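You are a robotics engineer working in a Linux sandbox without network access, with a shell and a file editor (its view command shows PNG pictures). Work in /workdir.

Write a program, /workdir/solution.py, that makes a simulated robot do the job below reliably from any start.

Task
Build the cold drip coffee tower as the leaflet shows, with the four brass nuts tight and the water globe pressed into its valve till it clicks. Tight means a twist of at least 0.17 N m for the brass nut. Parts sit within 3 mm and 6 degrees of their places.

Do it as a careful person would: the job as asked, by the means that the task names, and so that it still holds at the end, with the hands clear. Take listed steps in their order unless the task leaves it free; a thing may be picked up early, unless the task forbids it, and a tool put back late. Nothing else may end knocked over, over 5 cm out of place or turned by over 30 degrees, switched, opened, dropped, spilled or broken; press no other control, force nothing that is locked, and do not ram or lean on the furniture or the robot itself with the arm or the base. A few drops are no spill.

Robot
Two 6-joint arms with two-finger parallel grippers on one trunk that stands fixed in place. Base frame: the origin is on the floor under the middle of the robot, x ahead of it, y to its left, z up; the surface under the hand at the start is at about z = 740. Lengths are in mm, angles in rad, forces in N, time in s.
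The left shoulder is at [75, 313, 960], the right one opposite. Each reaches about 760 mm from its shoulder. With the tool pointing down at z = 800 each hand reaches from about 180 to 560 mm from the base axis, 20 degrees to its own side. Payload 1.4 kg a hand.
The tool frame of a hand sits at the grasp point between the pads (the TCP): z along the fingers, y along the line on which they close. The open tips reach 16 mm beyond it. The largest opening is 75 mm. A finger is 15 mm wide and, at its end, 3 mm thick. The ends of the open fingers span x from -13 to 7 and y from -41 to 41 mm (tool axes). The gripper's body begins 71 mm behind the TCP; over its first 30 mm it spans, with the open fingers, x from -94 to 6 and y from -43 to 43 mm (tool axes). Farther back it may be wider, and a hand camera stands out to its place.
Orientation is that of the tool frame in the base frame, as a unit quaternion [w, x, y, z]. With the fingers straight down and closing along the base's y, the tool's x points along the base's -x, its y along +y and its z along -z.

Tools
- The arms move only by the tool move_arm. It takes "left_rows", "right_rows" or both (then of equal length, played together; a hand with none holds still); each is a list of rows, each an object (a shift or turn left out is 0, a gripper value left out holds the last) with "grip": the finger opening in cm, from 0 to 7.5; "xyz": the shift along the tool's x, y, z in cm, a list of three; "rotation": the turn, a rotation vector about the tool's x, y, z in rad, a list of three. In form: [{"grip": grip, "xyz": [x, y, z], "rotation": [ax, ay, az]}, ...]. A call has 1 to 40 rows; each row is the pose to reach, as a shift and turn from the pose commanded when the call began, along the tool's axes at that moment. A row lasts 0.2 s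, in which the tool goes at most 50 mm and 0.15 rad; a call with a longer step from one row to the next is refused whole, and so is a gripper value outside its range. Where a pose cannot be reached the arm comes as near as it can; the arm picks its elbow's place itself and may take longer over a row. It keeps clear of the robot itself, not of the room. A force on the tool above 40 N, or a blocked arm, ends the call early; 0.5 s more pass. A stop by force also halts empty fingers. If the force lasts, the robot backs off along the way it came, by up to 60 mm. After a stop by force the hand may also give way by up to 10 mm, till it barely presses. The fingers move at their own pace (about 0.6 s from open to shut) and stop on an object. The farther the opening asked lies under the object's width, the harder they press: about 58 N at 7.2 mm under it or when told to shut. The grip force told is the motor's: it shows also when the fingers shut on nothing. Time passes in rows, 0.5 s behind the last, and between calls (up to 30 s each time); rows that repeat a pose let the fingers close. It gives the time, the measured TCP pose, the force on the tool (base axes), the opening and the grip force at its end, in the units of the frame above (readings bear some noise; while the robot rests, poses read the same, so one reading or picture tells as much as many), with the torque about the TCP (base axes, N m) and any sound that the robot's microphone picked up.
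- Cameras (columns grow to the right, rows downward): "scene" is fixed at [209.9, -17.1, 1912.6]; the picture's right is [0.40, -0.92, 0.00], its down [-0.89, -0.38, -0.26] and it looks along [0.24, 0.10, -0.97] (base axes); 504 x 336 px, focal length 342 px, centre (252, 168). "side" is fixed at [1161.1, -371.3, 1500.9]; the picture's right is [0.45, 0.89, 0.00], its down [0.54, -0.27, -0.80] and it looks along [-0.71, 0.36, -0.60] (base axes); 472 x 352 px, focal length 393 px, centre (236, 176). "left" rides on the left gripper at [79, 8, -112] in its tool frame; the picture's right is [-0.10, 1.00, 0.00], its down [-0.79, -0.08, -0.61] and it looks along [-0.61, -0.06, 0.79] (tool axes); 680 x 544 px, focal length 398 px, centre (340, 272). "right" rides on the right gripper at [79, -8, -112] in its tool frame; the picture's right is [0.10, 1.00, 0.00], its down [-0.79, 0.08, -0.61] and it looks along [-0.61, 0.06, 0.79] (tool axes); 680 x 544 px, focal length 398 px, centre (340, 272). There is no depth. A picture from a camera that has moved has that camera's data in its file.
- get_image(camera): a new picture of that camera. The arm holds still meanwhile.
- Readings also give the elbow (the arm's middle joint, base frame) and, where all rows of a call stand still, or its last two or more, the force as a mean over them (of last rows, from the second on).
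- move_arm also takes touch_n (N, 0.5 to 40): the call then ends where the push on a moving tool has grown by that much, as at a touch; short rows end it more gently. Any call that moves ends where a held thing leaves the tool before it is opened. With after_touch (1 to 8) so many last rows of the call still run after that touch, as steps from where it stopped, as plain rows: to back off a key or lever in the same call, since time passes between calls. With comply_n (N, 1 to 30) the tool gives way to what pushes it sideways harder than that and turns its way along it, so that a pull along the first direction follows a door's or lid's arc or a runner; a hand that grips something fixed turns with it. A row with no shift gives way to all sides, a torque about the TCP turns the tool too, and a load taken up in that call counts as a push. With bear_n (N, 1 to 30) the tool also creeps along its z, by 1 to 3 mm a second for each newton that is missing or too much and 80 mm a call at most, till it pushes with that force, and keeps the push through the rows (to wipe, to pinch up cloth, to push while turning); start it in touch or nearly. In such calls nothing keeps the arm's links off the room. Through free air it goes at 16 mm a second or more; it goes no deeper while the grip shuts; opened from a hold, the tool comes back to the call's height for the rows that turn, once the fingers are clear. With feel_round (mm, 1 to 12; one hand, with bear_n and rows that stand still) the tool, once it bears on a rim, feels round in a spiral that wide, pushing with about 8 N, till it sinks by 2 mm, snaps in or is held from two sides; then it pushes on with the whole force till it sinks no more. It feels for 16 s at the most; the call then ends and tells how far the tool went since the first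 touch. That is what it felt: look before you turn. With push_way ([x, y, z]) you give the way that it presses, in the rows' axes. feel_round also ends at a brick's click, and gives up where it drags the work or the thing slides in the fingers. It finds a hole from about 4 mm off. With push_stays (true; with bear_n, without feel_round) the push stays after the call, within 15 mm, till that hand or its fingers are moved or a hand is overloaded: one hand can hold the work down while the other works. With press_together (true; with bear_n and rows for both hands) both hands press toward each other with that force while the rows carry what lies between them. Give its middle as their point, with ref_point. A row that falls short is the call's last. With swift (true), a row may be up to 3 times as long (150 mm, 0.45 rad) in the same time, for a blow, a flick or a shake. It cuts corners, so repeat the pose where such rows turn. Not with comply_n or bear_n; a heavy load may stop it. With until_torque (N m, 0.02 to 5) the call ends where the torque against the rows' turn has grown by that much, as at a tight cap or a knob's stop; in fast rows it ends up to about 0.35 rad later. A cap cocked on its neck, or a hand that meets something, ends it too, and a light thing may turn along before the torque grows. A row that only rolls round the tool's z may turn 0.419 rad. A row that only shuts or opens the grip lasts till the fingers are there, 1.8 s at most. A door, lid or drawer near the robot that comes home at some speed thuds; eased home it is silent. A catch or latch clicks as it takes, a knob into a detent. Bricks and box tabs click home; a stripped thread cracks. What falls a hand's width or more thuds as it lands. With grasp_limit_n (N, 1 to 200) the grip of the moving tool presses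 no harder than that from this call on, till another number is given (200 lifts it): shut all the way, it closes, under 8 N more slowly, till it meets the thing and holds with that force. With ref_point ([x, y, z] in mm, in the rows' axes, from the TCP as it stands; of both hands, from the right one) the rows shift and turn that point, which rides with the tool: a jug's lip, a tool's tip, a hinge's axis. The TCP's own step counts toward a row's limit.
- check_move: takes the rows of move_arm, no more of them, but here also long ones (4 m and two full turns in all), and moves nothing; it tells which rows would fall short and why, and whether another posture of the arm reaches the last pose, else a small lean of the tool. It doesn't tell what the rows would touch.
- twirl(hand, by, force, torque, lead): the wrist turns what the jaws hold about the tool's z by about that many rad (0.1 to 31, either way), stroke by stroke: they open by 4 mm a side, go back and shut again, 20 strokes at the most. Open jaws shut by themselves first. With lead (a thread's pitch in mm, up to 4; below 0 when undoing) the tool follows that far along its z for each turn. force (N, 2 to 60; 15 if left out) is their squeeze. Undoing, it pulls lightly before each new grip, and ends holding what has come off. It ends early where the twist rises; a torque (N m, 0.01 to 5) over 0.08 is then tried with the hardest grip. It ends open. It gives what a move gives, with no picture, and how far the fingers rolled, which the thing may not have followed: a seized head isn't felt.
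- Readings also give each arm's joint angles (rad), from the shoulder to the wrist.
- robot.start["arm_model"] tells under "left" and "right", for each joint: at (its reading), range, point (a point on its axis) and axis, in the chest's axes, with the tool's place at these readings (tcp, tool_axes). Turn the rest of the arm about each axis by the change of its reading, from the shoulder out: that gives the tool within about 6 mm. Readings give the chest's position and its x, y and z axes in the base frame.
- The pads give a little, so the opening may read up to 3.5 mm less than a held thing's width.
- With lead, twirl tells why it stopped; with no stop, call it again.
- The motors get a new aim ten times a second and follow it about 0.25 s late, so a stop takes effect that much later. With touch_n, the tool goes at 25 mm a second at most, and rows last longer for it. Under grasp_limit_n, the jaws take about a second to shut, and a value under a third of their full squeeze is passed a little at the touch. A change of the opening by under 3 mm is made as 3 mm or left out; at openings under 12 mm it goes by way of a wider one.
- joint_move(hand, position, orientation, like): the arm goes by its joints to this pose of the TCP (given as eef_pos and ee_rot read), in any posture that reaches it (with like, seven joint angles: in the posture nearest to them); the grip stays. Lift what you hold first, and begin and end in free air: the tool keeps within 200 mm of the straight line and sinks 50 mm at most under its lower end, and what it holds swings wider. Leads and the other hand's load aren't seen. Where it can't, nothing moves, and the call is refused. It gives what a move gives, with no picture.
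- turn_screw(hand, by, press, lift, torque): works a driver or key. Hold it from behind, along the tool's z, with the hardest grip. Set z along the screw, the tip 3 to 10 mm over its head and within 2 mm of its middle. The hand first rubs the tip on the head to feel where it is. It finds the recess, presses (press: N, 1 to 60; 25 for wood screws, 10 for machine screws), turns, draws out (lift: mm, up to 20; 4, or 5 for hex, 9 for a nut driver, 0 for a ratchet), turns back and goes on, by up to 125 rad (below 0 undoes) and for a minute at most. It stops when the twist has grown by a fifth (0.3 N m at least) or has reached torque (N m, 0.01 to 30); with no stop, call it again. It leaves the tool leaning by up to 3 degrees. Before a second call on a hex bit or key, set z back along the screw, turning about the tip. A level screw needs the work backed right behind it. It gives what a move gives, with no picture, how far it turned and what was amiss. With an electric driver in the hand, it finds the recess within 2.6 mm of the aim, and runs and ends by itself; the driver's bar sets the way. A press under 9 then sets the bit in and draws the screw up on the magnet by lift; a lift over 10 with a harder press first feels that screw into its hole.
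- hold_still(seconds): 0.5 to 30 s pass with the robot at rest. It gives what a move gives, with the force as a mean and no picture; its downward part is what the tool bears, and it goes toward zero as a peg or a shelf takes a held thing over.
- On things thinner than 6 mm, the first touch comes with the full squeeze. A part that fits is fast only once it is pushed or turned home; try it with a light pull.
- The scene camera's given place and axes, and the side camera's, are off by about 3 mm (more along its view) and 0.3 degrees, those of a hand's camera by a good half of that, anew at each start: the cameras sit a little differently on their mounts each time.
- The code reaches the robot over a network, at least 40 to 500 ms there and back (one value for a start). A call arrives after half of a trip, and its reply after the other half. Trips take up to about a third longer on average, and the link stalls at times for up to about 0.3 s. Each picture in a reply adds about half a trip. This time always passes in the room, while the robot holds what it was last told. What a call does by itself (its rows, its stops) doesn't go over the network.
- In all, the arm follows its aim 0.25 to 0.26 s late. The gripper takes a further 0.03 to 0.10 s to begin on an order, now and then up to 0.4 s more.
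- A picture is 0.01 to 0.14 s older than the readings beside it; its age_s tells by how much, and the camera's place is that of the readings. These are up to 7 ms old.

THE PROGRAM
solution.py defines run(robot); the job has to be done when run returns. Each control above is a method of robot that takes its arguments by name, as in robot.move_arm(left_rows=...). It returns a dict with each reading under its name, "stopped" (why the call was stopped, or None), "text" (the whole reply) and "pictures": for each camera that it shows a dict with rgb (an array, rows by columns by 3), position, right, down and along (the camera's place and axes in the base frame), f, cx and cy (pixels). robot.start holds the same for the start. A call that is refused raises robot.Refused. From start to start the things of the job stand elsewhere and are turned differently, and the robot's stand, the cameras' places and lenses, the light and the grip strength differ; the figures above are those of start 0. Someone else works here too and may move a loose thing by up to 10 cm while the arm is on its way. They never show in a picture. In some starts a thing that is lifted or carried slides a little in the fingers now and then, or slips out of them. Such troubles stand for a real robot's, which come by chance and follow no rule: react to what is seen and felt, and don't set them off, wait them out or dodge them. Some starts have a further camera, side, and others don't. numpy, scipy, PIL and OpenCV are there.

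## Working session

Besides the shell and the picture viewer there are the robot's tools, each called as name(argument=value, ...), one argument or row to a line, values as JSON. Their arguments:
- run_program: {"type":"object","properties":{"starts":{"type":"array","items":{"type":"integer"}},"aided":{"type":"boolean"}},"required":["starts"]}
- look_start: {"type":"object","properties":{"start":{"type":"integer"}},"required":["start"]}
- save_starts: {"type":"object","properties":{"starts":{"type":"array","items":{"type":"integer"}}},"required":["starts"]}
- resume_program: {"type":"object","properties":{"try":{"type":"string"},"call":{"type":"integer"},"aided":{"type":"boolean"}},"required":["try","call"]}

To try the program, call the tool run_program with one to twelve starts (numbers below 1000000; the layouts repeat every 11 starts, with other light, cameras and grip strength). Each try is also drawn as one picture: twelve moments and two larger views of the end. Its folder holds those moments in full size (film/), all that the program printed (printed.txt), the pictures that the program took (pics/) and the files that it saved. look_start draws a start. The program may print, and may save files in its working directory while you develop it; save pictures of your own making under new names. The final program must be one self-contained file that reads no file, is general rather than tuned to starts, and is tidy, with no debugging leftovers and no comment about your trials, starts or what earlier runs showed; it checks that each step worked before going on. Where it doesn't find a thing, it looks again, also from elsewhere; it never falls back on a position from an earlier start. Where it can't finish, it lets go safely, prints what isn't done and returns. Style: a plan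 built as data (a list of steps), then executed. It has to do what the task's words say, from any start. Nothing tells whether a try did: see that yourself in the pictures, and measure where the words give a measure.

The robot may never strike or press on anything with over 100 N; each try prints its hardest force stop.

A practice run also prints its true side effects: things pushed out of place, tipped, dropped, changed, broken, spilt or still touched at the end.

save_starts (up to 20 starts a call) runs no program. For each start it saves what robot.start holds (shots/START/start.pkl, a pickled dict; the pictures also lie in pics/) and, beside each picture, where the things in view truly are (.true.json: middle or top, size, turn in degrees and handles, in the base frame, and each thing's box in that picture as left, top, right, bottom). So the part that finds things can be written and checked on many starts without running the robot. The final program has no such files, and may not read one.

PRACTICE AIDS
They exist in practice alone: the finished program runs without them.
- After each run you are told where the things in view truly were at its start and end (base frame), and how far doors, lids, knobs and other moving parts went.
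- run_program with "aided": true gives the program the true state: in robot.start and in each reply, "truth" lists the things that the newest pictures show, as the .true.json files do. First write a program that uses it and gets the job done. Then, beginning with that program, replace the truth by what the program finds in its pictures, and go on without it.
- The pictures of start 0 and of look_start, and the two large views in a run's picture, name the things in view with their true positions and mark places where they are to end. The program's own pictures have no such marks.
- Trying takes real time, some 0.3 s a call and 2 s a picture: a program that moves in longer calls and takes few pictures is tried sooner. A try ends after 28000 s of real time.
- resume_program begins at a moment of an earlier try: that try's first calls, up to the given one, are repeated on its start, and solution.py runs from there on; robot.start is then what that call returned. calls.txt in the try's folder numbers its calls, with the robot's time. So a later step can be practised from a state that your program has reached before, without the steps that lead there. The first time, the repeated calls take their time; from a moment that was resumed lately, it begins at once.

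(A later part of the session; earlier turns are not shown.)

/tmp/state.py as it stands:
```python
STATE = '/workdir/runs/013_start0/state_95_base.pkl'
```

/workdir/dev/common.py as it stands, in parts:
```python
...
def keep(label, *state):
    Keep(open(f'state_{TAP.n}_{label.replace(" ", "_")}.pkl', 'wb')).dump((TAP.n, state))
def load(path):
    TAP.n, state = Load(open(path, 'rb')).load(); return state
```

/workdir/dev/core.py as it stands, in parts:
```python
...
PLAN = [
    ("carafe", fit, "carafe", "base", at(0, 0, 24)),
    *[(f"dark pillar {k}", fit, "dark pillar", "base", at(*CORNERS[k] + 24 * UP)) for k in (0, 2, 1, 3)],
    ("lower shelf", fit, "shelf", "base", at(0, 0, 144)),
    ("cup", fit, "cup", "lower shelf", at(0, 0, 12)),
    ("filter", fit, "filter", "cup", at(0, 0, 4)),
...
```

```bash
cd /workdir; cat src/f_arm.py src/g_room.py src/h_find.py
```

```text
# ---------------------------------------------------------------------------------- the arms

def clearances(points, obstacles):
    """For each row of points, a lower bound of its distance from the obstacles, up to 60 mm."""
    size = min(points.shape[1], 24)
    groups = points[:, np.minimum(np.arange(-(-points.shape[1] // size) * size), points.shape[1] - 1)].reshape(-1, size, 3)
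    middles = groups.mean(1)
    spans = np.linalg.norm(groups - middles[:, None], axis=2).max(1)
    balls = np.array([np.r_[apply(T, solid.middle), solid.radius] for solid, T in obstacles]).reshape(-1, 4)
    near = cdist(balls[:, :3], middles) < balls[:, 3:] + spans + 60
    least = np.full(len(groups), 60.0)
    for k in np.flatnonzero(near.any(1)):
        solid, back, which = obstacles[k][0], inv(obstacles[k][1]), np.flatnonzero(near[k])
        which = which[solid.distance(apply(back, middles[which])) < spans[which] + least[which]]
        least[which] = np.minimum(least[which], solid.distance(apply(back, groups[which])).min(1))
    return least.reshape(len(points), -1).min(1)


def solids(pieces):
    return [(solid, T) for shape, T in pieces for solid in shape.solids]


def between(A, B, share):
    return pose(A[:3, :3] @ exp(share * log(inv(A) @ B))[:3, :3], A[:3, 3] + share * (B[:3, 3] - A[:3, 3]))


class Arm:
    """Moves one arm. Poses are true ones; joint vectors are readings, which lie off the command under load."""

    FRICTION = np.array([4.4, 12.0, 9.0, 8.0, 6.8, 6.8]) / 1000
    STIFFNESS = np.array([80.0, 80, 80, 10, 10, 10]) * 1000
    LEVER = np.array([450.0, 450, 400, 300, 220, 150])
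    MARGIN = 28.0

    def __init__(self, world, side):
        self.world, self.side, self.model = world, side, ArmModel(world.belief, side)
        self.camera = Body(world.belief, side, None, self.model, mount(side), [1.2] * 3 + [0.003] * 3)
        self.fingers, self.palm, self.wrist = {s: finger_shape(s) for s in (1, -1)}, palm_shape(side), wrist_shape()
        self.links = link_shape((0, 0, 0), (0, 0, UPPER_ARM)), link_shape((-30, 0, 0), FOREARM)
        self.held, self.command, self.in_step, self.parked, self.bias = None, None, False, False, np.zeros(6)

    def read(self, reply):
        q = np.delete(reply[self.side + "_joint angles"], 2)
        tcp, S = forward(self.side, q)[:3, 3], screws(self.side, q)
        J = S[:3] + np.cross(S[3:].T, tcp).T
        self.model.moved_to(q + J.T @ np.linalg.solve(J @ J.T + 1e5 * np.eye(3), reply[self.side + "_eef_pos"] - tcp))
        self.opening, self.force = reply[self.side + "_gripper_width"], np.array(reply[self.side + "_ft_force"])
        self.torque = np.array(reply[self.side + "_torque"])

    @property
    def q(self):
        return self.model.q

    def pose(self):
        return self.model.pose()

    def pieces(self, q=None, opening=None):
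        """The shapes of the arm, from the shoulder out, with their poses."""
        F, half = self.model.frames(q), (self.opening if opening is None else opening) / 2
        return [(self.links[0], F[1]), (self.links[1], F[2]), (self.wrist, F[3]), (self.palm, F[6])] + \
               [(finger, F[6] @ at(0, s * half, 0)) for s, finger in self.fingers.items()]

    def clearance(self, qs, obstacles, opening=None, load=None, which=np.s_[1:]):
        """How far pieces of the arm and its load (a shape and its pose in the tool frame) stay from the obstacles."""
        rows = []
        for q in qs:
            pieces = self.pieces(q, opening)
            pieces = pieces[which] + ([(load[0], pieces[3][1] @ load[1])] if load else [])
            rows.append(np.vstack([apply(T, shape.skin()) for shape, T in pieces]))
        return clearances(np.array(rows), obstacles)

    def length(self, steps):
        """About how far the hand goes with these changes of the joints."""
        return np.linalg.norm(steps * self.LEVER, axis=-1)

    def detours(self, ends, spread, rng):
        """Random postures over and beside the way between two, the nearest first."""
        tools = [forward(self.side, q) for q in ends]
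        far, wide = max(T[0, 3] for T in tools) + 30, max(480, *(abs(T[1, 3]) for T in tools)) + 1
        poses = [shifted(T, spread * (rng.uniform(0, 240) * UP - rng.uniform(0, 160) * unit(T[:3, 2] * (1, 1, 0))))
                 for T in tools * 8]
        for share in np.clip(rng.uniform(-0.3, 1.3, 50), 0, 1):
            T = forward(self.side, ends[0] + (ends[1] - ends[0]) * share)
            T = shifted(T, spread * rng.uniform((-200, -130, -30), (40, 130, 240)))
            poses.append(T @ exp(spread * np.r_[0, 0, 0, 0, rng.uniform(-0.5, 0.3), 0]))
        solutions = [inverse(self.side, T) for T in poses if 200 < T[0, 3] < far and abs(T[1, 3]) < wide]
        return sorted((q for q, room in solutions if room > 0.06), key=lambda q: self.length(q - ends).sum())

    def route(self, goal, rounds):
        """Waypoints from here to the goal that keep clear of everything; None if none are found."""
        obstacles, load = self.world.obstacles(self), self.held and (self.held.shape, self.held.T)
        ends = np.array([self.q, goal])
        slack = self.clearance(ends, obstacles, load=load) - 3

        def clear(a, b):
            qs = np.linspace(a, b, int(self.length(b - a) / 18) + 4)
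            away = self.length(qs[:, None] - ends)
            needed = np.minimum((slack + 0.1 * np.maximum(away - 100, 0.3 * away)).min(1), self.MARGIN)
            return all((self.clearance(qs[k::4], obstacles, load=load) >= needed[k::4]).all() for k in (2, 0, 1, 3))

        def shortened(way):
            skip = next((k for k in range(len(way) - 1, 1, -1) if clear(way[0], way[k])), 1)
            return way if len(way) < 3 else way[:1] + shortened(way[skip:])

        if clear(*ends):
            return list(ends)
        trees, rng = ([[ends[0]]], [[ends[1]]]), np.random.default_rng(0)
        for spread in (0.4, 0.7, 1, 1, 1.3, 1.6)[:rounds]:
            for q in self.detours(ends, spread, rng):
                if self.clearance([q], obstacles, load=load)[0] > self.MARGIN:
                    nearest = [sorted(tree, key=lambda way: self.length(way[-1] - q))[:2] for tree in trees]
                    ways = [next((way + [q] for way in near if clear(way[-1], q)), None) for near in nearest]
                    if all(ways):
                        return shortened(ways[0] + ways[1][-2::-1])
                    for tree, way in zip(trees, ways):
                        tree += [way] if way else []
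        return None

    def send(self, commands, grip=None, **options):
        """Plays joint commands as rows, one for each (more where a step is too long)."""
        poses, last = [], self.command
        for q in commands:
            step = log(inv(forward(self.side, last)) @ forward(self.side, q))
            n = int(max(np.linalg.norm(step[:3]) / 44, np.linalg.norm(step[3:]) / 0.135)) + 1
            poses += [(k, forward(self.side, k)) for k in np.linspace(last, q, n + 1)[1:]]
            last = q
        for first in range(0, len(poses), 40):
            back, batch = inv(forward(self.side, self.command)), poses[first:first + 40]
            rows = [{"xyz": (x[:3] / 10).tolist(), "rotation": x[3:].tolist()} for x in (log(back @ T) for _, T in batch)]
            for row in rows if grip is not None else ():
                row["grip"] = float(np.clip(grip, 0, 75)) / 10
            reply = self.world.call("move_arm", **{self.side + "_rows": rows}, **options)
            self.command = batch[-1][0]
            if reply["stopped"] or "out of reach" in reply["text"]:
                self.command, self.in_step = self.q, False
                break
        return reply

    def synchronise(self):
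        """After a stop the robot's own command is unknown; this sets it to where the arm stands."""
        if not self.in_step:
            self.command, T = self.q, forward(self.side, self.q)
            self.world.call("joint_move", hand=self.side, position=T[:3, 3].tolist(),
                            orientation=np.roll(Rotation.from_matrix(T[:3, :3]).as_quat(), 1).tolist())
            self.in_step = True

    def bend(self, q, force, point):
        """How far the command must lie beyond the joints for a point of the tool to exert a force."""
        return screws(self.side, q).T @ np.r_[force, np.cross(apply(forward(self.side, q), point), force)] / self.STIFFNESS

    def holding(self, q, push=(0, 0, 0)):
        """The command that holds the joints at q, with the load, while the load or the fingertips push."""
        point, weight = (self.held.T[:3, 3], self.held.kind.weight) if self.held else (TIPS, 0)
        return q + self.bias + self.bend(q, weight * UP + push, point)

    def follow(self, qs, push=None, **options):
        """Leads the joints through these readings, commanding beyond them by what the friction takes."""
        start = trail = self.q
        commands = []
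        for q, force in zip(qs, np.broadcast_to(0 if push is None else push, (len(qs), 3))):
            trail = np.clip(trail, q - 0.002, q + 0.002)
            commands.append(self.holding(q, force) + self.FRICTION * (q - trail) / 0.002)
        reply = self.send(commands + commands[-1:], **options)
        if push is None and not reply["stopped"]:
            self.bias += 0.2 * np.clip(qs[-1] - self.q, -0.01, 0.01) * (np.abs(qs[-1] - start) > 0.02)
        return reply

    def shake(self, T, push=(0, 0, 0)):
        """Rocks the joints, less and less, so that their friction lets them come to rest at a pose."""
        command, rock = self.holding(self.reach(T), push), self.FRICTION * (1, 1, -1, -1, -1, 1)
        self.send([command] + [command + rock * size * (-1) ** k for k, size in enumerate(np.linspace(2.1, 1, 8))] + [command])

    def settle(self, T, point, within=0.7):
        """Brings a point of the tool to its place in free air as exactly as the joints allow."""
        for _ in range(3):
            self.shake(T)
            miss = apply(self.pose(), point) - apply(T, point)
            if np.linalg.norm(miss * (1, 1, 0.4)) < within:
                return
            self.bias += 0.6 * np.clip(self.reach(T) - self.q, -0.02, 0.02)

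    def reach(self, T):
        q, room = self.model.solve(T)
        if room < 0.02:
            raise Trouble(f"a place is beyond the {self.side} arm")
        return q

    def travel(self, T, **options):
        """Goes to a pose through free air; the other arm makes way if it has to."""
        goal, other, way = self.reach(T), self.world.other(self), None
        if not other.parked and self.clearance([goal], solids(other.pieces()))[0] > 50:
            way = self.route(goal, 2)
        if way is None:
            other.park()
        self.ride(way or self.route(goal, 6), **options)

    def park(self, **options):
        """Goes to the side, out of the other arm's way and out of the scene camera's view."""
        if not self.parked:
            s = SIDE[self.side]
            self.ride(self.route(self.reach(hand_pose((215, -s * 500, 1020), -s * 0.9, 0.35)), 6), **options)
            self.parked = True

    def ride(self, way, **options):
        if way is None:
            raise Trouble(f"no clear way for the {self.side} arm")
        self.synchronise()
        self.parked, qs = False, []
        for a, b in zip(way, way[1:]):
            n = int(self.length(b - a) / 45) + 3
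            qs += [a + (b - a) * (1 - np.cos(np.pi * k / n)) / 2 for k in range(1, n + 1)]
        if self.follow(qs, **options)["stopped"]:
            raise Trouble(f"the {self.side} arm was stopped on its way")

    def line(self, *poses, step=12.0, **options):
        """Moves the tool along straight lines, by so many mm a row."""
        qs, A = [], self.pose()
        for B in poses:
            x = log(inv(A) @ B)
            n = int(max(np.linalg.norm(x[:3]), 150 * np.linalg.norm(x[3:])) / step) + 1
            qs += [self.reach(between(A, B, k / n)) for k in range(1, n + 1)]
            A = B
        return self.follow(qs, **options)

    def rise(self, height, **options):
        self.synchronise()
        return self.line(shifted(self.pose(), height * UP), **options)

    def grip(self, opening):
        """Moves the fingers while the joints are at ease."""
        self.synchronise()
        return self.send([self.holding(self.q)] * 3, grip=opening)


# ---------------------------------------------------------------------------------- the room

class World:
    """The robot, its cameras and the things on the table."""

    def __init__(self, robot):
        self.robot, self.belief, self.bodies = robot, Belief(), []
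        self.arms = {side: Arm(self, side) for side in SIDE}
        self.cameras = {side: arm.camera for side, arm in self.arms.items()}
        self.views = {name: View(picture) for name, picture in robot.start["pictures"].items()}
        for name, picture in robot.start["pictures"].items():
            if name not in SIDE:
                turn = Rotation.from_matrix(np.array([picture["right"], picture["down"], picture["along"]]).T)
                self.cameras[name] = Body(self.belief, name, None, None, pose(turn.as_matrix(), picture["position"]),
                                          [3, 3, 5] + [0.005] * 3)
        self.table = Solid(box((-200, 1500), (-1200, 1200), (TABLE - 300, TABLE)))
        self.furniture = [self.table, Solid(box((-100, 115), (-420, 420), (TABLE, 1010)))]
        for arm in self.arms.values():
            arm.read(robot.start)

    def call(self, name, **arguments):
        reply = getattr(self.robot, name)(**arguments)
        for arm in self.arms.values() if "left_eef_pos" in reply else ():
            arm.read(reply)
        return reply

    def add(self, name, carrier, T, sigma):
        body = Body(self.belief, name, KINDS[name].shape, carrier, T, sigma)
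        body.kind, body.fitted = KINDS[name], False
        self.bodies.append(body)
        return body

    def all(self, name):
        return [body for body in self.bodies if body.name == name]

    def other(self, arm):
        return next(other for other in self.arms.values() if other is not arm)

    def obstacles(self, arm=None, but=()):
        """Solids with their poses; with an arm, those that it could hit, the other arm among them."""
        pieces = [(body.shape, body.pose()) for body in self.bodies if body not in but and not (arm and body is arm.held)]
        pieces += self.other(arm).pieces() if arm else []
        return [(solid, np.eye(4)) for solid in self.furniture if solid not in but] + solids(pieces)

    def screens(self, camera, body, arms=None):
        """What may hide a body from a camera at this pose; arms, if given, are their pieces."""
        pieces = [(other.shape, other.pose()) for other in self.bodies if other is not body]
        pieces += arms or [piece for arm in self.arms.values() for piece in arm.pieces()]
        back = inv(camera)
        target = apply(back @ body.pose(), body.shape.skin())
        middle = (target.min(0) + target.max(0)) / 2
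        size = np.linalg.norm(target - middle, axis=1).max() + 40
        screens = [(solid, back @ T) for solid, T in solids(pieces) if solid.opaque]
        points = np.array([apply(T, solid.middle) for solid, T in screens])
        shares = np.clip(points @ middle / (middle @ middle), 0, 1)
        apart = np.linalg.norm(points - np.outer(shares, middle), axis=1) - shares * size
        return [screen for screen, gap in zip(screens, apart) if gap < screen[0].radius]

    def in_sight(self, name, body, camera=None, arms=None):
        """The edge samples of a body that a camera should see."""
        camera = self.cameras[name].pose() if camera is None else camera
        return self.views[name].visible(body.shape, inv(camera) @ body.pose(), self.screens(camera, body, arms))

    def picture(self, name):
        self.views[name] = View(self.call("get_image", camera=name)["pictures"][name])

    def observe(self, name, body):
        camera = self.cameras[name]
        return observe(self.views[name], camera, body, self.screens(camera.pose(), body))

    def look(self, name, *wanted):
        """Takes a picture, gets its bearings from the large things in it, and returns the wanted ones that it found."""
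        self.picture(name)
        marks = [body for body in self.bodies if body.kind.landmark and body not in wanted]
        marks = sorted(((len(self.in_sight(name, body)), body) for body in marks), key=lambda mark: -mark[0])
        for count, body in marks[:5]:
            if count > 60:
                self.observe(name, body)
        return [body for body in wanted if self.observe(name, body)]


# ---------------------------------------------------------------------------- finding things

LOOSE = ["base", "pillar rack", "glass rack", "shelf", "shelf", "carafe", "lid", "filter", "nut", "nut", "nut", "nut"]
RACKS = {"pillar rack": [(name, (x, y, 19)) for name, y in (("dark pillar", -25), ("pale pillar", 25)) for x in SLOTS],
         "glass rack": [("cup", (-85, 0, 40)), ("valve", (-5, 0, 40)), ("globe", (80, 0, 40))]}
ON_TABLE = [9, 9, 0.15, 0.001, 0.001, 0.06]
IN_RACK = [0.5, 0.5, 0.2, 0.006, 0.006, 0.02]


def worth(world, arm, q, bodies, point, radius):
    """How well a hand's camera sees these bodies around a point, with the joints at q."""
    camera, arms = arm.model.pose(q) @ arm.camera.T, world.other(arm).pieces() + arm.pieces(q)
    seen = [np.sum(np.linalg.norm(apply(body.pose(), world.in_sight(arm.side, body, camera, arms)[:, :3]) - point, axis=1) < radius)
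            for body in bodies]
    return np.prod(seen) ** (1 / len(seen)) / max(np.linalg.norm(camera[:3, 3] - point), 200)


def face(world, arm, bodies, point=None, radius=200, seed=0, avoid=()):
    """Brings a hand's camera to where it sees these bodies well, unless it does so already."""
    point = apply(bodies[0].pose(), bodies[0].shape.skin().mean(0)) if point is None else point
    obstacles, lens = world.obstacles(arm) + list(avoid), world.views[arm.side]
    radial = np.arctan2(*(point - shoulder(arm.side))[1::-1])
    rng, choices = np.random.default_rng(seed), []
    for k in range(1200):
        T = hand_pose((0, 0, 0), radial + rng.uniform(-0.9, 0.9), rng.uniform(0, 1.3))
        ray = unit(np.r_[(rng.uniform((140, 70), (540, 200)) - lens.centre) / lens.f, 1])
        T = shifted(T, point - apply(T @ arm.camera.T, ray * rng.uniform(220, 400)))
        q, room = arm.model.solve(T)
        if room > 0.15 and T[0, 3] > 200 and arm.clearance([q], obstacles)[0] > 52:
            choices.append((worth(world, arm, q, bodies, point, radius) / (1 + np.linalg.norm(q - arm.q) / 6), k, T))
            if len(choices) == 25:
                break
    if not choices:
        raise Trouble(f"no view of the {bodies[0].name} for the {arm.side} hand")
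    stay = not seed and arm.clearance([arm.q], obstacles)[0] > 35
    if not stay or worth(world, arm, arm.q, bodies, point, radius) < 0.8 * max(choices)[0]:
        arm.travel(max(choices)[2])


def candidates(world, camera, name, middle, reach, but=()):
    """Places of a kind of thing in a camera's last picture that no known thing takes up."""
    taken = [(solid, T) for solid, T in world.obstacles(but=[*but, *world.furniture])]
    found = world.views[camera].sweep(KINDS[name].shape, world.cameras[camera].pose(), middle, reach)
    return [T for merit, T in found[:12] if merit > 0.6 and clearances(apply(T, [[(0, 0, 5)]]), taken)[0] > 5]


def refind(world, body):
    """Looks for a thing that is no longer where it was."""
    for arm in world.arms.values():
        arm.park()
    world.picture("scene")
    riders = [other for other in world.bodies if other.rides_on(body)]
    places = candidates(world, "scene", body.name, (570, 0), (310, 580), riders)
    if not places:
        raise Trouble(f"the {body.name} is nowhere to be seen")
    body.put(None, places[0], ON_TABLE)
    world.observe("scene", body)


def survey(world):
    """Finds everything on the table, and lets each hand learn its errors from a few views."""
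    unknown = Solid(box((280, 1000), (-600, 600), (TABLE, TABLE + 175)))
    world.furniture.append(unknown)
    for arm in world.arms.values():
        arm.park(grip=75)
    world.furniture.remove(unknown)
    world.picture("scene")
    for name in LOOSE:
        places = candidates(world, "scene", name, (570, 0), (310, 580))
        if not places:
            raise Trouble(f"a {name} is nowhere to be seen")
        body = world.add(name, None, places[0], ON_TABLE)
        for part, spot in RACKS.get(name, ()):
            world.add(part, body, at(*spot), IN_RACK)
        world.observe("scene", body)
    world.edge = world.views["scene"].table_edge(world.cameras["scene"].pose())
    behind = max(apply(shelf.pose(), shelf.shape.skin())[:, 0].max() for shelf in world.all("shelf")) + 15
    world.furniture.append(Solid(np.vstack([box((behind, 1100), (80, 600), (TABLE,)), box((behind + 90, 1100), (80, 600), (1050,))])))
    for side, names in (("left", ("base", "pillar rack", "shelf")), ("right", ("base", "glass rack", "lid"))):
        arm = world.arms[side]
        for name in names:
            face(world, arm, world.all(name)[:1])
            world.look(side, *[body for body in world.bodies if not body.kind.landmark and len(world.in_sight(side, body)) > 30])
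        arm.park()
```

```bash
cd /workdir; cat src/i_hand.py src/j_base.py src/z_plan.py; cat dev/common.py dev/x5.py dev/x4.py dev/r.sh dev/build.py
```

```text
# ------------------------------------------------------------------- picking up and putting down

IN_HAND = [0.8, 0.4, 0.8, 0.008, 0.02, 0.008]
SEATED = [0.5, 0.5, 0.4, 0.004, 0.004, 0.01]


def turns(shape):
    """The turns about its axis that leave a shape as it was."""
    return [at(0, 0, 0, a) for a in np.arange(0, 2 * np.pi - 1e-3, shape.period or np.pi / 12)]


def headroom(body, grip):
    """How far the hand must rise from a grip for its fingers to be above the part."""
    return body.shape.skin()[:, 2].max() - grip[2, 3] + 20


def strain(arm, T, lift, opening, obstacles, bound=np.inf):
    """How hard it is for a hand to come straight down to a pose; infinite where it can't, or beyond the bound."""
    qs, rooms = zip(*(arm.model.solve(shifted(T, height * UP)) for height in (4, lift / 2, lift)))
    cost = 0.08 / max(min(rooms), 1e-3) + 0.4 * (qs[0][4] - np.pi / 2) ** 2 + 0.15 * qs[0][5] ** 2
    if min(rooms) < 0.07 or cost > bound:
        return np.inf
    fingers = arm.clearance(qs[:2], obstacles, opening, which=np.s_[4:]).min()
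    rest = arm.clearance(qs, obstacles, which=np.s_[1:4]).min()
    return cost + max(3 / fingers - 0.6, 0) + max(8 / rest - 0.3, 0) if fingers > 2 and rest > 5 else np.inf


def easiest(arm, poses, lift, opening, obstacles):
    """The least strain among these tool poses, and which of them has it."""
    best = np.inf, 0
    for room, k in sorted(((inverse(arm.side, T)[1], k) for k, T in enumerate(poses)), reverse=True):
        if room > 0:
            best = min(best, (strain(arm, poses[k], lift, opening, obstacles, best[0]), k))
    return best


def choose_grip(world, body, seat, arms):
    """The cost, arm and tool pose (in the part's frame) that best suit both where a part is and its seat."""
    kind, obstacles, choices = body.kind, world.obstacles(but=[body]), []
    opening, symmetries = kind.width + 2 * kind.play, turns(body.shape)
    for arm, (point, tip, heading), tilt in itertools.product(arms, kind.grips, np.radians(kind.tilts)):
        grip = hand_pose(point, heading, tilt) @ at(*-tip)
        grips, lift = [turn @ grip for turn in symmetries], max(headroom(body, grip), kind.entry + 14)
        cost = 0.3 * tilt + easiest(arm, [seat @ G for G in grips], lift, opening, obstacles)[0]
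        if cost < min(choices, default=[np.inf])[0]:
            more, k = easiest(arm, [body.pose() @ G for G in grips], lift, opening, obstacles)
            choices.append((cost + more, len(choices), arm, grips[k]))
    cost, _, arm, grip = min(choices, default=(np.inf, 0, None, None))
    return cost, arm, grip


def pick(world, arm, body, grip):
    kind = body.kind
    lift = max(headroom(body, grip), kind.entry + 14)
    arm.travel(shifted(body.pose() @ grip, lift * UP), grip=kind.width + 2 * kind.play)
    body.loosen(0.7, 0.005)
    if not world.look(arm.side, body):
        raise Trouble(f"the {body.name} is not where it was")
    arm.line(shifted(body.pose() @ grip, 18 * UP), step=7)
    world.look(arm.side, body)
    arm.line(body.pose() @ grip, step=4)
    miss = log(inv(body.pose() @ grip) @ arm.pose())
    note("pick miss", miss[:3], np.degrees(miss[3:]))
    if np.linalg.norm(miss[:3]) > 1.2:
        arm.settle(body.pose() @ grip, TIPS, 1.0)
    arm.grip(0)
    miss = log(inv(body.pose() @ grip) @ arm.pose())
    note("closed", arm.opening, miss[:3], np.degrees(miss[3:]))
    if not -5 < arm.opening - kind.width < 3:
        arm.grip(kind.width + 2 * kind.play)
        arm.rise(lift)
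        raise Trouble(f"the fingers missed the {body.name}")
    grip = grip @ exp(miss * (1, 0, 1, 0, 1, 0))
    body.put(arm.model, inv(grip), IN_HAND, grip)
    arm.held = body
    arm.rise(kind.entry + 14, step=4)
    note("lifted", arm.opening, arm.force)
    if arm.opening < kind.width - 6:
        raise Trouble(f"the {body.name} slipped from the fingers")


def align(world, arm, support, seat):
    """Holds a part just above its seat, watched by both hands' cameras. Returns a function for the tool's pose there."""
    body, other = arm.held, world.other(arm)
    kind, obstacles = body.kind, world.obstacles(but=[body])

    def goal(height=0.0):
        return shifted((support.pose() if support else np.eye(4)) @ seat @ inv(body.T), height * UP)

    symmetries = turns(body.shape)
    poses = [goal() @ body.T @ turn @ inv(body.T) for turn in symmetries]
    lift = max(headroom(body, inv(body.T)), kind.entry + 14)
    seat = seat @ symmetries[easiest(arm, poses, lift, kind.width + 2 * kind.play, obstacles)[1]]
    arm.travel(goal(kind.entry + 14))
    body.belief.loosen(body.span, [0.3] * 3 + [0.005] * 3)
    world.look(arm.side, *filter(None, (support, body)))
    if support:
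        point = apply(support.pose() @ seat, body.shape.skin()[:, 2].min() * UP + kind.entry * UP)
        face(world, other, [body, support], point, max(60, kind.width * 2), avoid=solids(arm.pieces(arm.reach(goal()))))
        world.look(other.side, support, body)
    arm.line(goal(kind.entry + 5), step=4)
    arm.settle(goal(kind.entry + 5), apply(body.T, body.shape.skin()[:, 2].min() * UP))
    if support:
        world.look(other.side, support, body)
        world.look(arm.side, support, body)
        miss = log(inv(goal(kind.entry + 5) @ body.T) @ body.pose())
        note("aligned", miss[:3], np.degrees(miss[3:]))
        if np.hypot(*miss[:2]) > 1.0:
            arm.settle(goal(kind.entry + 5), apply(body.T, body.shape.skin()[:, 2].min() * UP))
    return seat, goal


def lower(arm, goal):
    """Lowers the held part into its seat, rocking it where it sticks. Returns how far it stays above."""
    kind = arm.held.kind

    def gap():
        miss = log(inv(goal() @ arm.held.T) @ arm.held.pose())
        note("gap", miss[:3], np.degrees(miss[3:]), arm.force)
        return miss[2]

    arm.line(goal(), step=2.5)
    for force in kind.push * np.array([0.5, 1, 1, 1.5, 1.5]):
        before = gap()
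        arm.shake(goal(max(before - 2, 0)), -force * UP)
        if gap() < 1.2 or (force >= kind.push and gap() > before - 0.4):
            break
    arm.send([arm.holding(arm.q)] * 2)
    return gap()


def release(arm, support, seat):
    body = arm.held
    lift = headroom(body, inv(body.T))
    body.put(support, seat, SEATED)
    arm.held = None
    arm.grip(body.kind.width + 2 * body.kind.play)
    arm.rise(lift, step=6)


def place(world, arm, support, seat):
    body = arm.held
    seat, goal = align(world, arm, support, seat)
    lower(arm, goal)
    release(arm, support, seat)
    body.belief.loosen(body.span, [1, 1, 2 if support else 0, 0.01, 0.01, 0.02])
    world.look(arm.side, body)
    if support:
        world.look(world.other(arm).side, body)
    miss = log(inv(seat) @ body.T)
    note("placed", body.name, miss[:3], np.degrees(miss[3:]))


def fit(world, name, support, seat):
    """Fetches a part and sets it into its seat on the support."""
    loose = [body for body in world.all(name) if not body.fitted]
    loose = sorted(loose, key=lambda body: np.linalg.norm(body.pose()[:2, 3] - support.pose()[:2, 3]))[:2]
    (cost, arm, grip), body = min(((choose_grip(world, body, support.pose() @ seat, world.arms.values()), body) for body in loose),
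                                  key=lambda choice: choice[0][0])
    if cost == np.inf:
        raise Trouble(f"no grip takes the {name} to its place")
    note("fit", name, arm.side, cost, np.degrees(np.arccos(-grip[2, 2])))
    pick(world, arm, body, grip)
    place(world, arm, support, seat)
    body.fitted = True
    return body


# ------------------------------------------------------------- bringing the base within reach

SITE, SITE_YAW = np.array([412.0, 0.0, TABLE]), -1.05
GYRATION = 75.0


def facing(base):
    """The base's pose with its long axis to the robot's right, as the leaflet has it."""
    return base.pose() @ at(0, 0, 0, np.pi * (base.pose()[1, 0] > 0))


def towed(T, pin, end):
    """The poses that the base goes through when a point of it is pulled straight to a place."""
    poses, way = [T], end - apply(T, pin)
    n = int(np.linalg.norm(way) / 12) + 1
    for _ in range(n):
        x, y, _ = T[:3, :3] @ pin
        R = rz((x * way[1] - y * way[0]) / n / (GYRATION ** 2 + pin @ pin)) @ T[:3, :3]
        T = pose(R, apply(T, pin) + way / n - R @ pin)
        poses.append(T)
    return poses


def pinches(corner):
    """Tool poses in the base's frame with one fingertip in a corner hole and the other on a side next to it."""
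    x, y, _ = corner
    for tilt, heading in itertools.product(np.radians((30, 37, 44, 51)), np.arange(4) * np.pi / 2):
        wall = (x, np.sign(y) * 56.3) if abs(np.cos(heading)) > 0.5 else (np.sign(x) * 81.3, y)
        tip = at(*wall, 22.6 - 5.5 * np.sin(2 * tilt), heading) @ at(-5.5 * np.cos(2 * tilt), 0, 0)
        yield tip @ hand_pose((0, 0, 0), 0, tilt) @ at(-7, 0, -16)


def choose_pinch(world, corner, track, obstacles):
    """The cost, arm and tool pose that suit a tow best."""
    best = np.inf, None, None
    for arm, grip in itertools.product(world.arms.values(), pinches(corner)):
        cost = 0.0
        for T in (track[0], track[-1], track[len(track) // 2]):
            cost += strain(arm, T @ grip, 30, 19, obstacles, best[0] - cost) if cost < best[0] else np.inf
        best = (cost, arm, grip) if cost < best[0] else best
    return best


def plan_tow(world, base):
    """Up to two pulls, each a corner and the base's track, that bring the base nearest to the site. Nuts are ignored."""
    start, skin = facing(base), base.shape.skin()[::3]
    plans = [[]]
    for offset, (first, second) in itertools.product(box(range(0, 120, 14), range(-56, 70, 14), (0,)), itertools.permutations(CORNERS[1::2])):
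        site = at(*SITE + offset, SITE_YAW)
        whole = towed(start, first, apply(site, first))
        plans.append([(first, whole)])
        plans += [[(first, whole[:k + 1]), (second, towed(whole[k], second, apply(site, second)))] for k in range(2, len(whole), 3)]

    def cost(plan):
        end = plan[-1][1][-1] if plan else start
        return np.linalg.norm(end[:3, 3] - SITE) / 12 + abs(yaw_of(end) - SITE_YAW) / 0.2 + 2 * len(plan)

    obstacles = world.obstacles(but=[base, *world.all("nut")])
    things = world.obstacles(but=[base, world.table, *world.all("nut")])
    for plan in sorted(plans, key=cost):
        points = np.array([apply(T, skin) for T in [start] + [T for _, track in plan for T in track]])
        room = clearances(points, things)
        free = points[-1, :, 0].min() > world.edge - 15 and room[-1] > 18 and room.min() > min(room[0] - 4, 8)
        if not plan or (free and all(choose_pinch(world, *pull, obstacles)[0] < np.inf for pull in plan)):
            return plan


def move_aside(world, nut, lane):
    """Puts a nut on a free spot of the table, clear of the lane."""
    camera, xs, ys = world.cameras["scene"].pose(), np.arange(world.edge + 50, 560, 10), np.arange(-540, 540, 10.0)
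    bare = cv2.blur(world.views["scene"].colour_map("table", camera, xs, ys, TABLE), (7, 7)) > 0.6
    spots = np.array([(xs[i], ys[j], TABLE) for i, j in np.argwhere(bare)])
    room = clearances(spots[:, None] + 5 * UP, world.obstacles(but=[nut, world.table]) + lane)
    spots = sorted(spots[room > 55], key=lambda spot: np.linalg.norm(spot - nut.pose()[:3, 3]))
    choices = [(choose_grip(world, nut, at(*spot), world.arms.values()), spot) for spot in spots[:40:10]]
    (cost, arm, grip), spot = min(choices, key=lambda choice: choice[0][0], default=((np.inf, None, None), None))
    if cost == np.inf:
        raise Trouble("no free spot for a nut")
    note("aside", arm.side, cost, spot, np.degrees(np.arccos(-grip[2, 2])))
    pick(world, arm, nut, grip)
    place(world, arm, None, at(*spot))


def tow(world, base, corner, track):
    """Takes the base by the wall of a corner hole and pulls it, letting it swing in behind."""
    cost, arm, grip = choose_pinch(world, corner, track, world.obstacles(but=[base]))
    if cost == np.inf:
        raise Trouble("the base is out of reach")
    note("drag", arm.side, cost, np.degrees(np.arccos(-grip[2, 2])), grip[:3, 3], track[-1][:2, 3], np.degrees(yaw_of(track[-1])))
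    pin = apply(grip, (7, 0, 16)) * (1, 1, 0)
    end = apply(track[-1], pin)
    arm.travel(shifted(facing(base) @ grip, 35 * UP), grip=18.5)
    base.loosen(0.7, 0.005)
    if not world.look(arm.side, base):
        raise Trouble("the base is not where it was")
    arm.line(shifted(facing(base) @ grip, 11 * UP), step=5)
    world.look(arm.side, base)
    arm.settle(shifted(facing(base) @ grip, 11 * UP), TIPS, 1.0)
    arm.line(facing(base) @ grip, step=2.5)
    arm.shake(facing(base) @ grip, -3 * UP)
    arm.send([arm.command] * 3, grip=0)
    note("pinch", arm.opening, (arm.pose() - facing(base) @ grip)[:3, 3])
    force, held = 5.0, 8 < arm.opening < 14
    for _ in range(len(track)):
        way = end - apply(facing(base), pin)
        if not held or np.linalg.norm(way) < 7:
            break
        poses, hold = [T @ grip for T in towed(facing(base), pin, end)[1:3]], inv(arm.pose()) @ base.pose()
        arm.line(*poses, step=5, push=force * unit(way) - 3 * UP)
        lag = poses[-1][:3, 3] - arm.pose()[:3, 3]
        note("lag", lag, np.degrees(log(inv(poses[-1]) @ arm.pose())[3:]), force, arm.opening, arm.force, arm.torque)
        force, held = np.clip(force + 0.2 * lag @ unit(way), 2, 14), arm.opening > 8
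        if held:
            T = arm.pose() @ hold
            base.put(None, at(*T[:2, 3], TABLE, yaw_of(T)), [3, 3, 0.15, 0.001, 0.001, 0.05])
            held = bool(world.look(arm.side, base)) and (arm.pose() - base.pose() @ grip)[2, 3] < 4
            note("slip", np.degrees(yaw_of(inv(T) @ base.pose())), (arm.pose() - facing(base) @ grip)[:3, 3], facing(base)[:2, 3], np.degrees(yaw_of(facing(base))))
    arm.grip(18.5)
    arm.rise(35, step=6)
    base.loosen(2, 0.03)
    if not world.look(arm.side, base):
        refind(world, base)
    note("base at", base.pose()[:3, 3], np.degrees(yaw_of(facing(base))))


def bring_base(world):
    base = world.all("base")[0]
    for _ in range(6):
        plan = plan_tow(world, base)
        if not plan:
            break
        lane = solids((base.shape, T) for _, track in plan for T in track)
        for nut in sorted(world.all("nut"), key=lambda nut: nut.pose()[0, 3]):
            if clearances(apply(nut.pose(), [[5 * UP]]), lane)[0] < 35:
                move_aside(world, nut, lane)
        tow(world, base, *plan[0])
    base.turn_about(facing(base))
    base.fitted = True
    return base


# ---------------------------------------------------------------------------------- the plan
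# A step is a label, a skill, the kind of part, the label of what it sits on, and its seat there.

PLAN = [
    ("carafe", fit, "carafe", "base", at(0, 0, 24)),
    *[(f"dark pillar {k}", fit, "dark pillar", "base", at(*CORNERS[k] + 24 * UP)) for k in (0, 2, 1, 3)],
    ("lower shelf", fit, "shelf", "base", at(0, 0, 144)),
    ("cup", fit, "cup", "lower shelf", at(0, 0, 12)),
    ("filter", fit, "filter", "cup", at(0, 0, 4)),
    *[(f"pale pillar {k}", fit, "pale pillar", f"dark pillar {k}", at(0, 0, 132)) for k in (0, 2, 1, 3)],
    ("upper shelf", fit, "shelf", "base", at(0, 0, 266)),
    *[(f"nut {k}", fit, "nut", f"pale pillar {k}", at(0, 0, 122)) for k in range(4)],
    ("valve", fit, "valve", "base", at(0, 0, 278)),
    ("globe", fit, "globe", "valve", at(0, 0, 21)),
    ("lid", fit, "lid", "globe", at(0, 0, 76.5)),
]
import sys, pickle, time, traceback
np.set_printoptions(precision=2, suppress=True, linewidth=200)
class Tap:
    "counts and logs the robot's calls"
    def __init__(s, robot):
        s.r, s.start, s.Refused, s.log, s.n, s.clock = robot, robot.start, robot.Refused, [], 0, 0
    def __getattr__(s, name):
        def f(**k):
            s.n += 1
            r = getattr(s.r, name)(**k)
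            s.clock = r.get('clock', s.clock)
            s.log.append((s.n, name, k, {a: b for a, b in r.items() if a != 'pictures'}))
            return r
        return f
    def save(s):
        pickle.dump(s.log, open('log.pkl', 'wb'))
def true_things(robot):
    tr = {}
    for t in robot.start['truth']:
        if all(np.linalg.norm(np.subtract(t['centre'], u['centre'])) > 5 for u in tr.get(t['name'], [])):
            tr.setdefault(t['name'], []).append(t)
    return tr
def aim(side, target, dist, heading, tilt, uv=(340, 130)):
    T = hand_pose((0, 0, 0), heading, tilt); C = T @ mount(side)
    d = unit(C[:3, :3] @ [(uv[0] - 340) / 398.5, (uv[1] - 272) / 398.5, 1])
    return shifted(T, np.array(target) - d * dist - C[:3, 3])
SHOTS = []
def note(*a): print(f'[{TAP.n} t{TAP.clock:.0f}]', *[round(float(x), 2) if isinstance(x, (float, np.floating)) else x for x in a])
def report(view, camera, body, fit, screens):
    ok = fit is not None and fit.score >= body.kind.least and fit.surprise <= 40
    exp0 = inv(camera.pose()) @ body.pose()
    d = camera.pose()[:3, :3] @ (fit.X[:3, 3] - exp0[:3, 3]) if fit else None
    print(f'      {camera.name} {body.name}', 'ok' if ok else 'NO', f'{fit.score:.2f} s{fit.surprise:.0f} n{len(fit.points)} d{d.round(1)}' if fit else '')
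    X = fit.X if fit else exp0; e = view.visible(body.shape, X, screens)
    SHOTS.append(dict(n=TAP.n, cam=camera.name, name=body.name, ok=ok, X=X, exp=exp0, C=camera.pose(), score=fit.score if fit else 0, px=view.trace(e, X)[0].astype(np.float32), screens=[(s.hull.points[s.hull.vertices].astype(np.float32), T) for s, T in screens]))
def guarded(f):
    def run(robot):
        global TAP
        out = sys.stdout; sys.stdout = open('out.txt', 'w', buffering=1); TAP = tap = Tap(robot); t = time.time()
        try: f(tap)
        except Exception as e: traceback.print_exc(file=sys.stdout); print(repr(e), file=out)
        tap.save(); pickle.dump(SHOTS, open('shots.pkl', 'wb')); print('calls', tap.n, 'clock', tap.clock, 'real', round(time.time() - t), file=out); sys.stdout = out
    return run
class Keep(pickle.Pickler):
    def persistent_id(s, o):
        if isinstance(o, type) and globals().get(o.__name__) is o and o.__module__ == Tap.__module__: return ('cls', o.__name__)
        if isinstance(o, Tap): return ('robot',)
        if isinstance(o, View): return ('view', cv2.imencode('.png', o.rgb if o.rgb.shape[1] < 600 else o.rgb * 0)[1].tobytes(), o.f, *map(float, o.centre + .5))
        for n, k in KINDS.items():
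            if o is k: return ('kind', n)
            if o is k.shape: return ('shape', n)
class Load(pickle.Unpickler):
    def persistent_load(s, p):
        if p[0] == 'view': return View(dict(rgb=cv2.imdecode(np.frombuffer(p[1], np.uint8), 1), f=p[2], cx=p[3], cy=p[4]))
        return {'cls': lambda: globals()[p[1]], 'robot': lambda: TAP, 'kind': lambda: KINDS[p[1]], 'shape': lambda: KINDS[p[1]].shape}[p[0]]()
def keep(label, *state):
    Keep(open(f'state_{TAP.n}_{label.replace(" ", "_")}.pkl', 'wb')).dump((TAP.n, state))
def load(path):
    TAP.n, state = Load(open(path, 'rb')).load(); return state
@guarded
def run(robot):
    w, done = load(STATE); b = w.all('base')[0]; refind(w, b); note(b.pose()[:3, 3])
    done = {'base': bring_base(w)}; keep('base', w, done)
    for label, skill, name, on, seat in PLAN[:2]:
        done[label] = skill(w, name, done[on], seat); keep(label, w, done)
@guarded
def run(robot):
    w = World(robot); survey(w); keep('survey', w, {}); done = {'base': bring_base(w)}; keep('base', w, done)
    for label, skill, name, on, seat in PLAN[:3]:
        done[label] = skill(w, name, done[on], seat); keep(label, w, done)
#!/bin/bash
# r.sh run label tail.py : builds solution.py to resume from a checkpoint
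f=$(ls /workdir/runs/$1/state_*_$2.pkl | tail -1); echo "STATE = '$f'" > /tmp/state.py
cd /workdir && python3 dev/build.py dev/common.py /tmp/state.py dev/$3; echo $f
#!/usr/bin/env python3
"build.py [tail.py]: src/*.py -> dev/core.py ; solution.py = core + dev tail, or the final file"
import glob,sys
src=''.join(open(f).read() for f in sorted(glob.glob('/workdir/src/*.py')))
open('/workdir/dev/core.py','w').write(src)
if len(sys.argv)>1:
    tail='' if sys.argv[1]=='final' else '\n\n'+''.join(open(f).read() for f in sys.argv[1:])
    open('/workdir/solution.py','w').write(src.rstrip()+'\n'+tail)
```

```bash
cd /workdir; ls runs/015_start0 runs/015_start0/film | head -50
```

```text
runs/015_start0:
calls.txt
film
film.png
log.pkl
out.txt
pics
printed.txt
shots.pkl
solution.py
state_143_base.pkl
state_168_carafe.pkl
state_197_dark_pillar_0.pkl

runs/015_start0/film:
00_190s.png
01_201s.png
02_214s.png
03_227s.png
04_240s.png
05_260s.png
06_291s.png
07_315s.png
08_332s.png
09_350s.png
10_391s.png
11_394s.png
```

View /workdir/start0/pics/000_side.png

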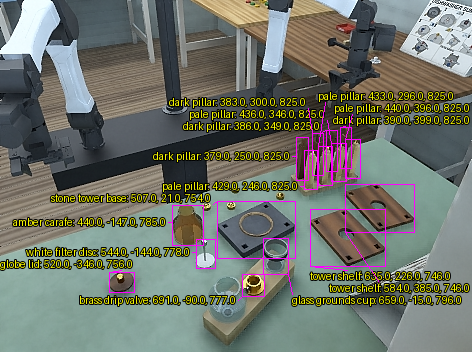

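```bash
cd /workdir; cat > dev/x6.py <<'EOF'
@guarded
def run(robot):
    w, done = load(STATE)
    for label, skill, name, on, seat in PLAN:
        if label not in done:
            done[label] = skill(w, name, done[on], seat); keep(label, w, done)
        if label == 'upper shelf': break
EOF
dev/r.sh 015_start0 dark_pillar_0 x6.py; cat runs/015_start0/printed.txt | tail -5
```

```text
/workdir/runs/015_start0/state_197_dark_pillar_0.pkl
calls 197 clock 393.5 real 686
```

resume_program(
  try="015_start0",
  call=197,
  aided=true,
)

```text
start 0: the program ran to its end; ended at 979 s after 294 calls; force stops 0; side effects: none; picture: runs/016_start0/film.png
truly, at the start (base frame, mm): stone tower base middle [507.0, 21.0, 754.0], turned -82.0 degrees; amber carafe middle [440.0, -147.0, 785.0], turned -102.0 degrees; dark pillar middle [390.0, 399.0, 825.0], turned -94.0 degrees; pale pillar middle [440.0, 396.0, 825.0], turned -94.0 degrees; dark pillar middle [386.0, 349.0, 825.0], turned -94.0 degrees; pale pillar middle [436.0, 346.0, 825.0], turned -94.0 degrees; dark pillar middle [383.0, 300.0, 825.0], turned -94.0 degrees; pale pillar middle [433.0, 296.0, 825.0], turned -94.0 degrees; dark pillar middle [379.0, 250.0, 825.0], turned -94.0 degrees; pale pillar middle [429.0, 246.0, 825.0], turned -94.0 degrees; tower shelf middle [635.0, 226.0, 746.0], turned -2.0 degrees; tower shelf middle [584.0, 385.0, 746.0], turned -7.0 degrees; glass grounds cup middle [659.0, -15.0, 796.0], turned -68.0 degrees; white filter disc middle [544.0, -144.0, 778.0], turned -71.0 degrees; brass drip valve middle [691.0, -90.0, 777.0], turned -68.0 degrees; globe lid middle [520.0, -346.0, 756.0], turned -79.0 degrees
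truly, at the end (base frame, mm): stone tower base middle [416.0, 11.0, 754.0], turned -57.0 degrees; amber carafe middle [416.0, 10.0, 808.0], turned -70.0 degrees; dark pillar middle [340.0, 45.0, 829.0], turned -147.0 degrees; pale pillar middle [340.0, 45.0, 961.0], turned -146.0 degrees; dark pillar middle [416.0, -73.0, 829.0], turned -147.0 degrees; pale pillar middle [416.0, -73.0, 961.0], turned -147.0 degrees; dark pillar middle [416.0, 94.0, 829.0], turned -147.0 degrees; pale pillar middle [492.0, -24.0, 961.0], turned -147.0 degrees; dark pillar middle [492.0, -24.0, 829.0], turned -147.0 degrees; pale pillar middle [416.0, 94.0, 961.0], turned -147.0 degrees; tower shelf middle [416.0, 10.0, 889.0], turned -57.0 degrees; tower shelf middle [416.0, 11.0, 1011.0], turned -57.0 degrees; glass grounds cup middle [416.0, 11.0, 911.0], turned -42.0 degrees; white filter disc middle [416.0, 12.0, 936.0], turned -38.0 degrees; brass drip valve middle [690.0, -91.0, 777.0], turned -67.0 degrees; globe lid middle [520.0, -346.0, 756.0], turned -79.0 degrees
calls 491 clock 979.0 real 1502
```

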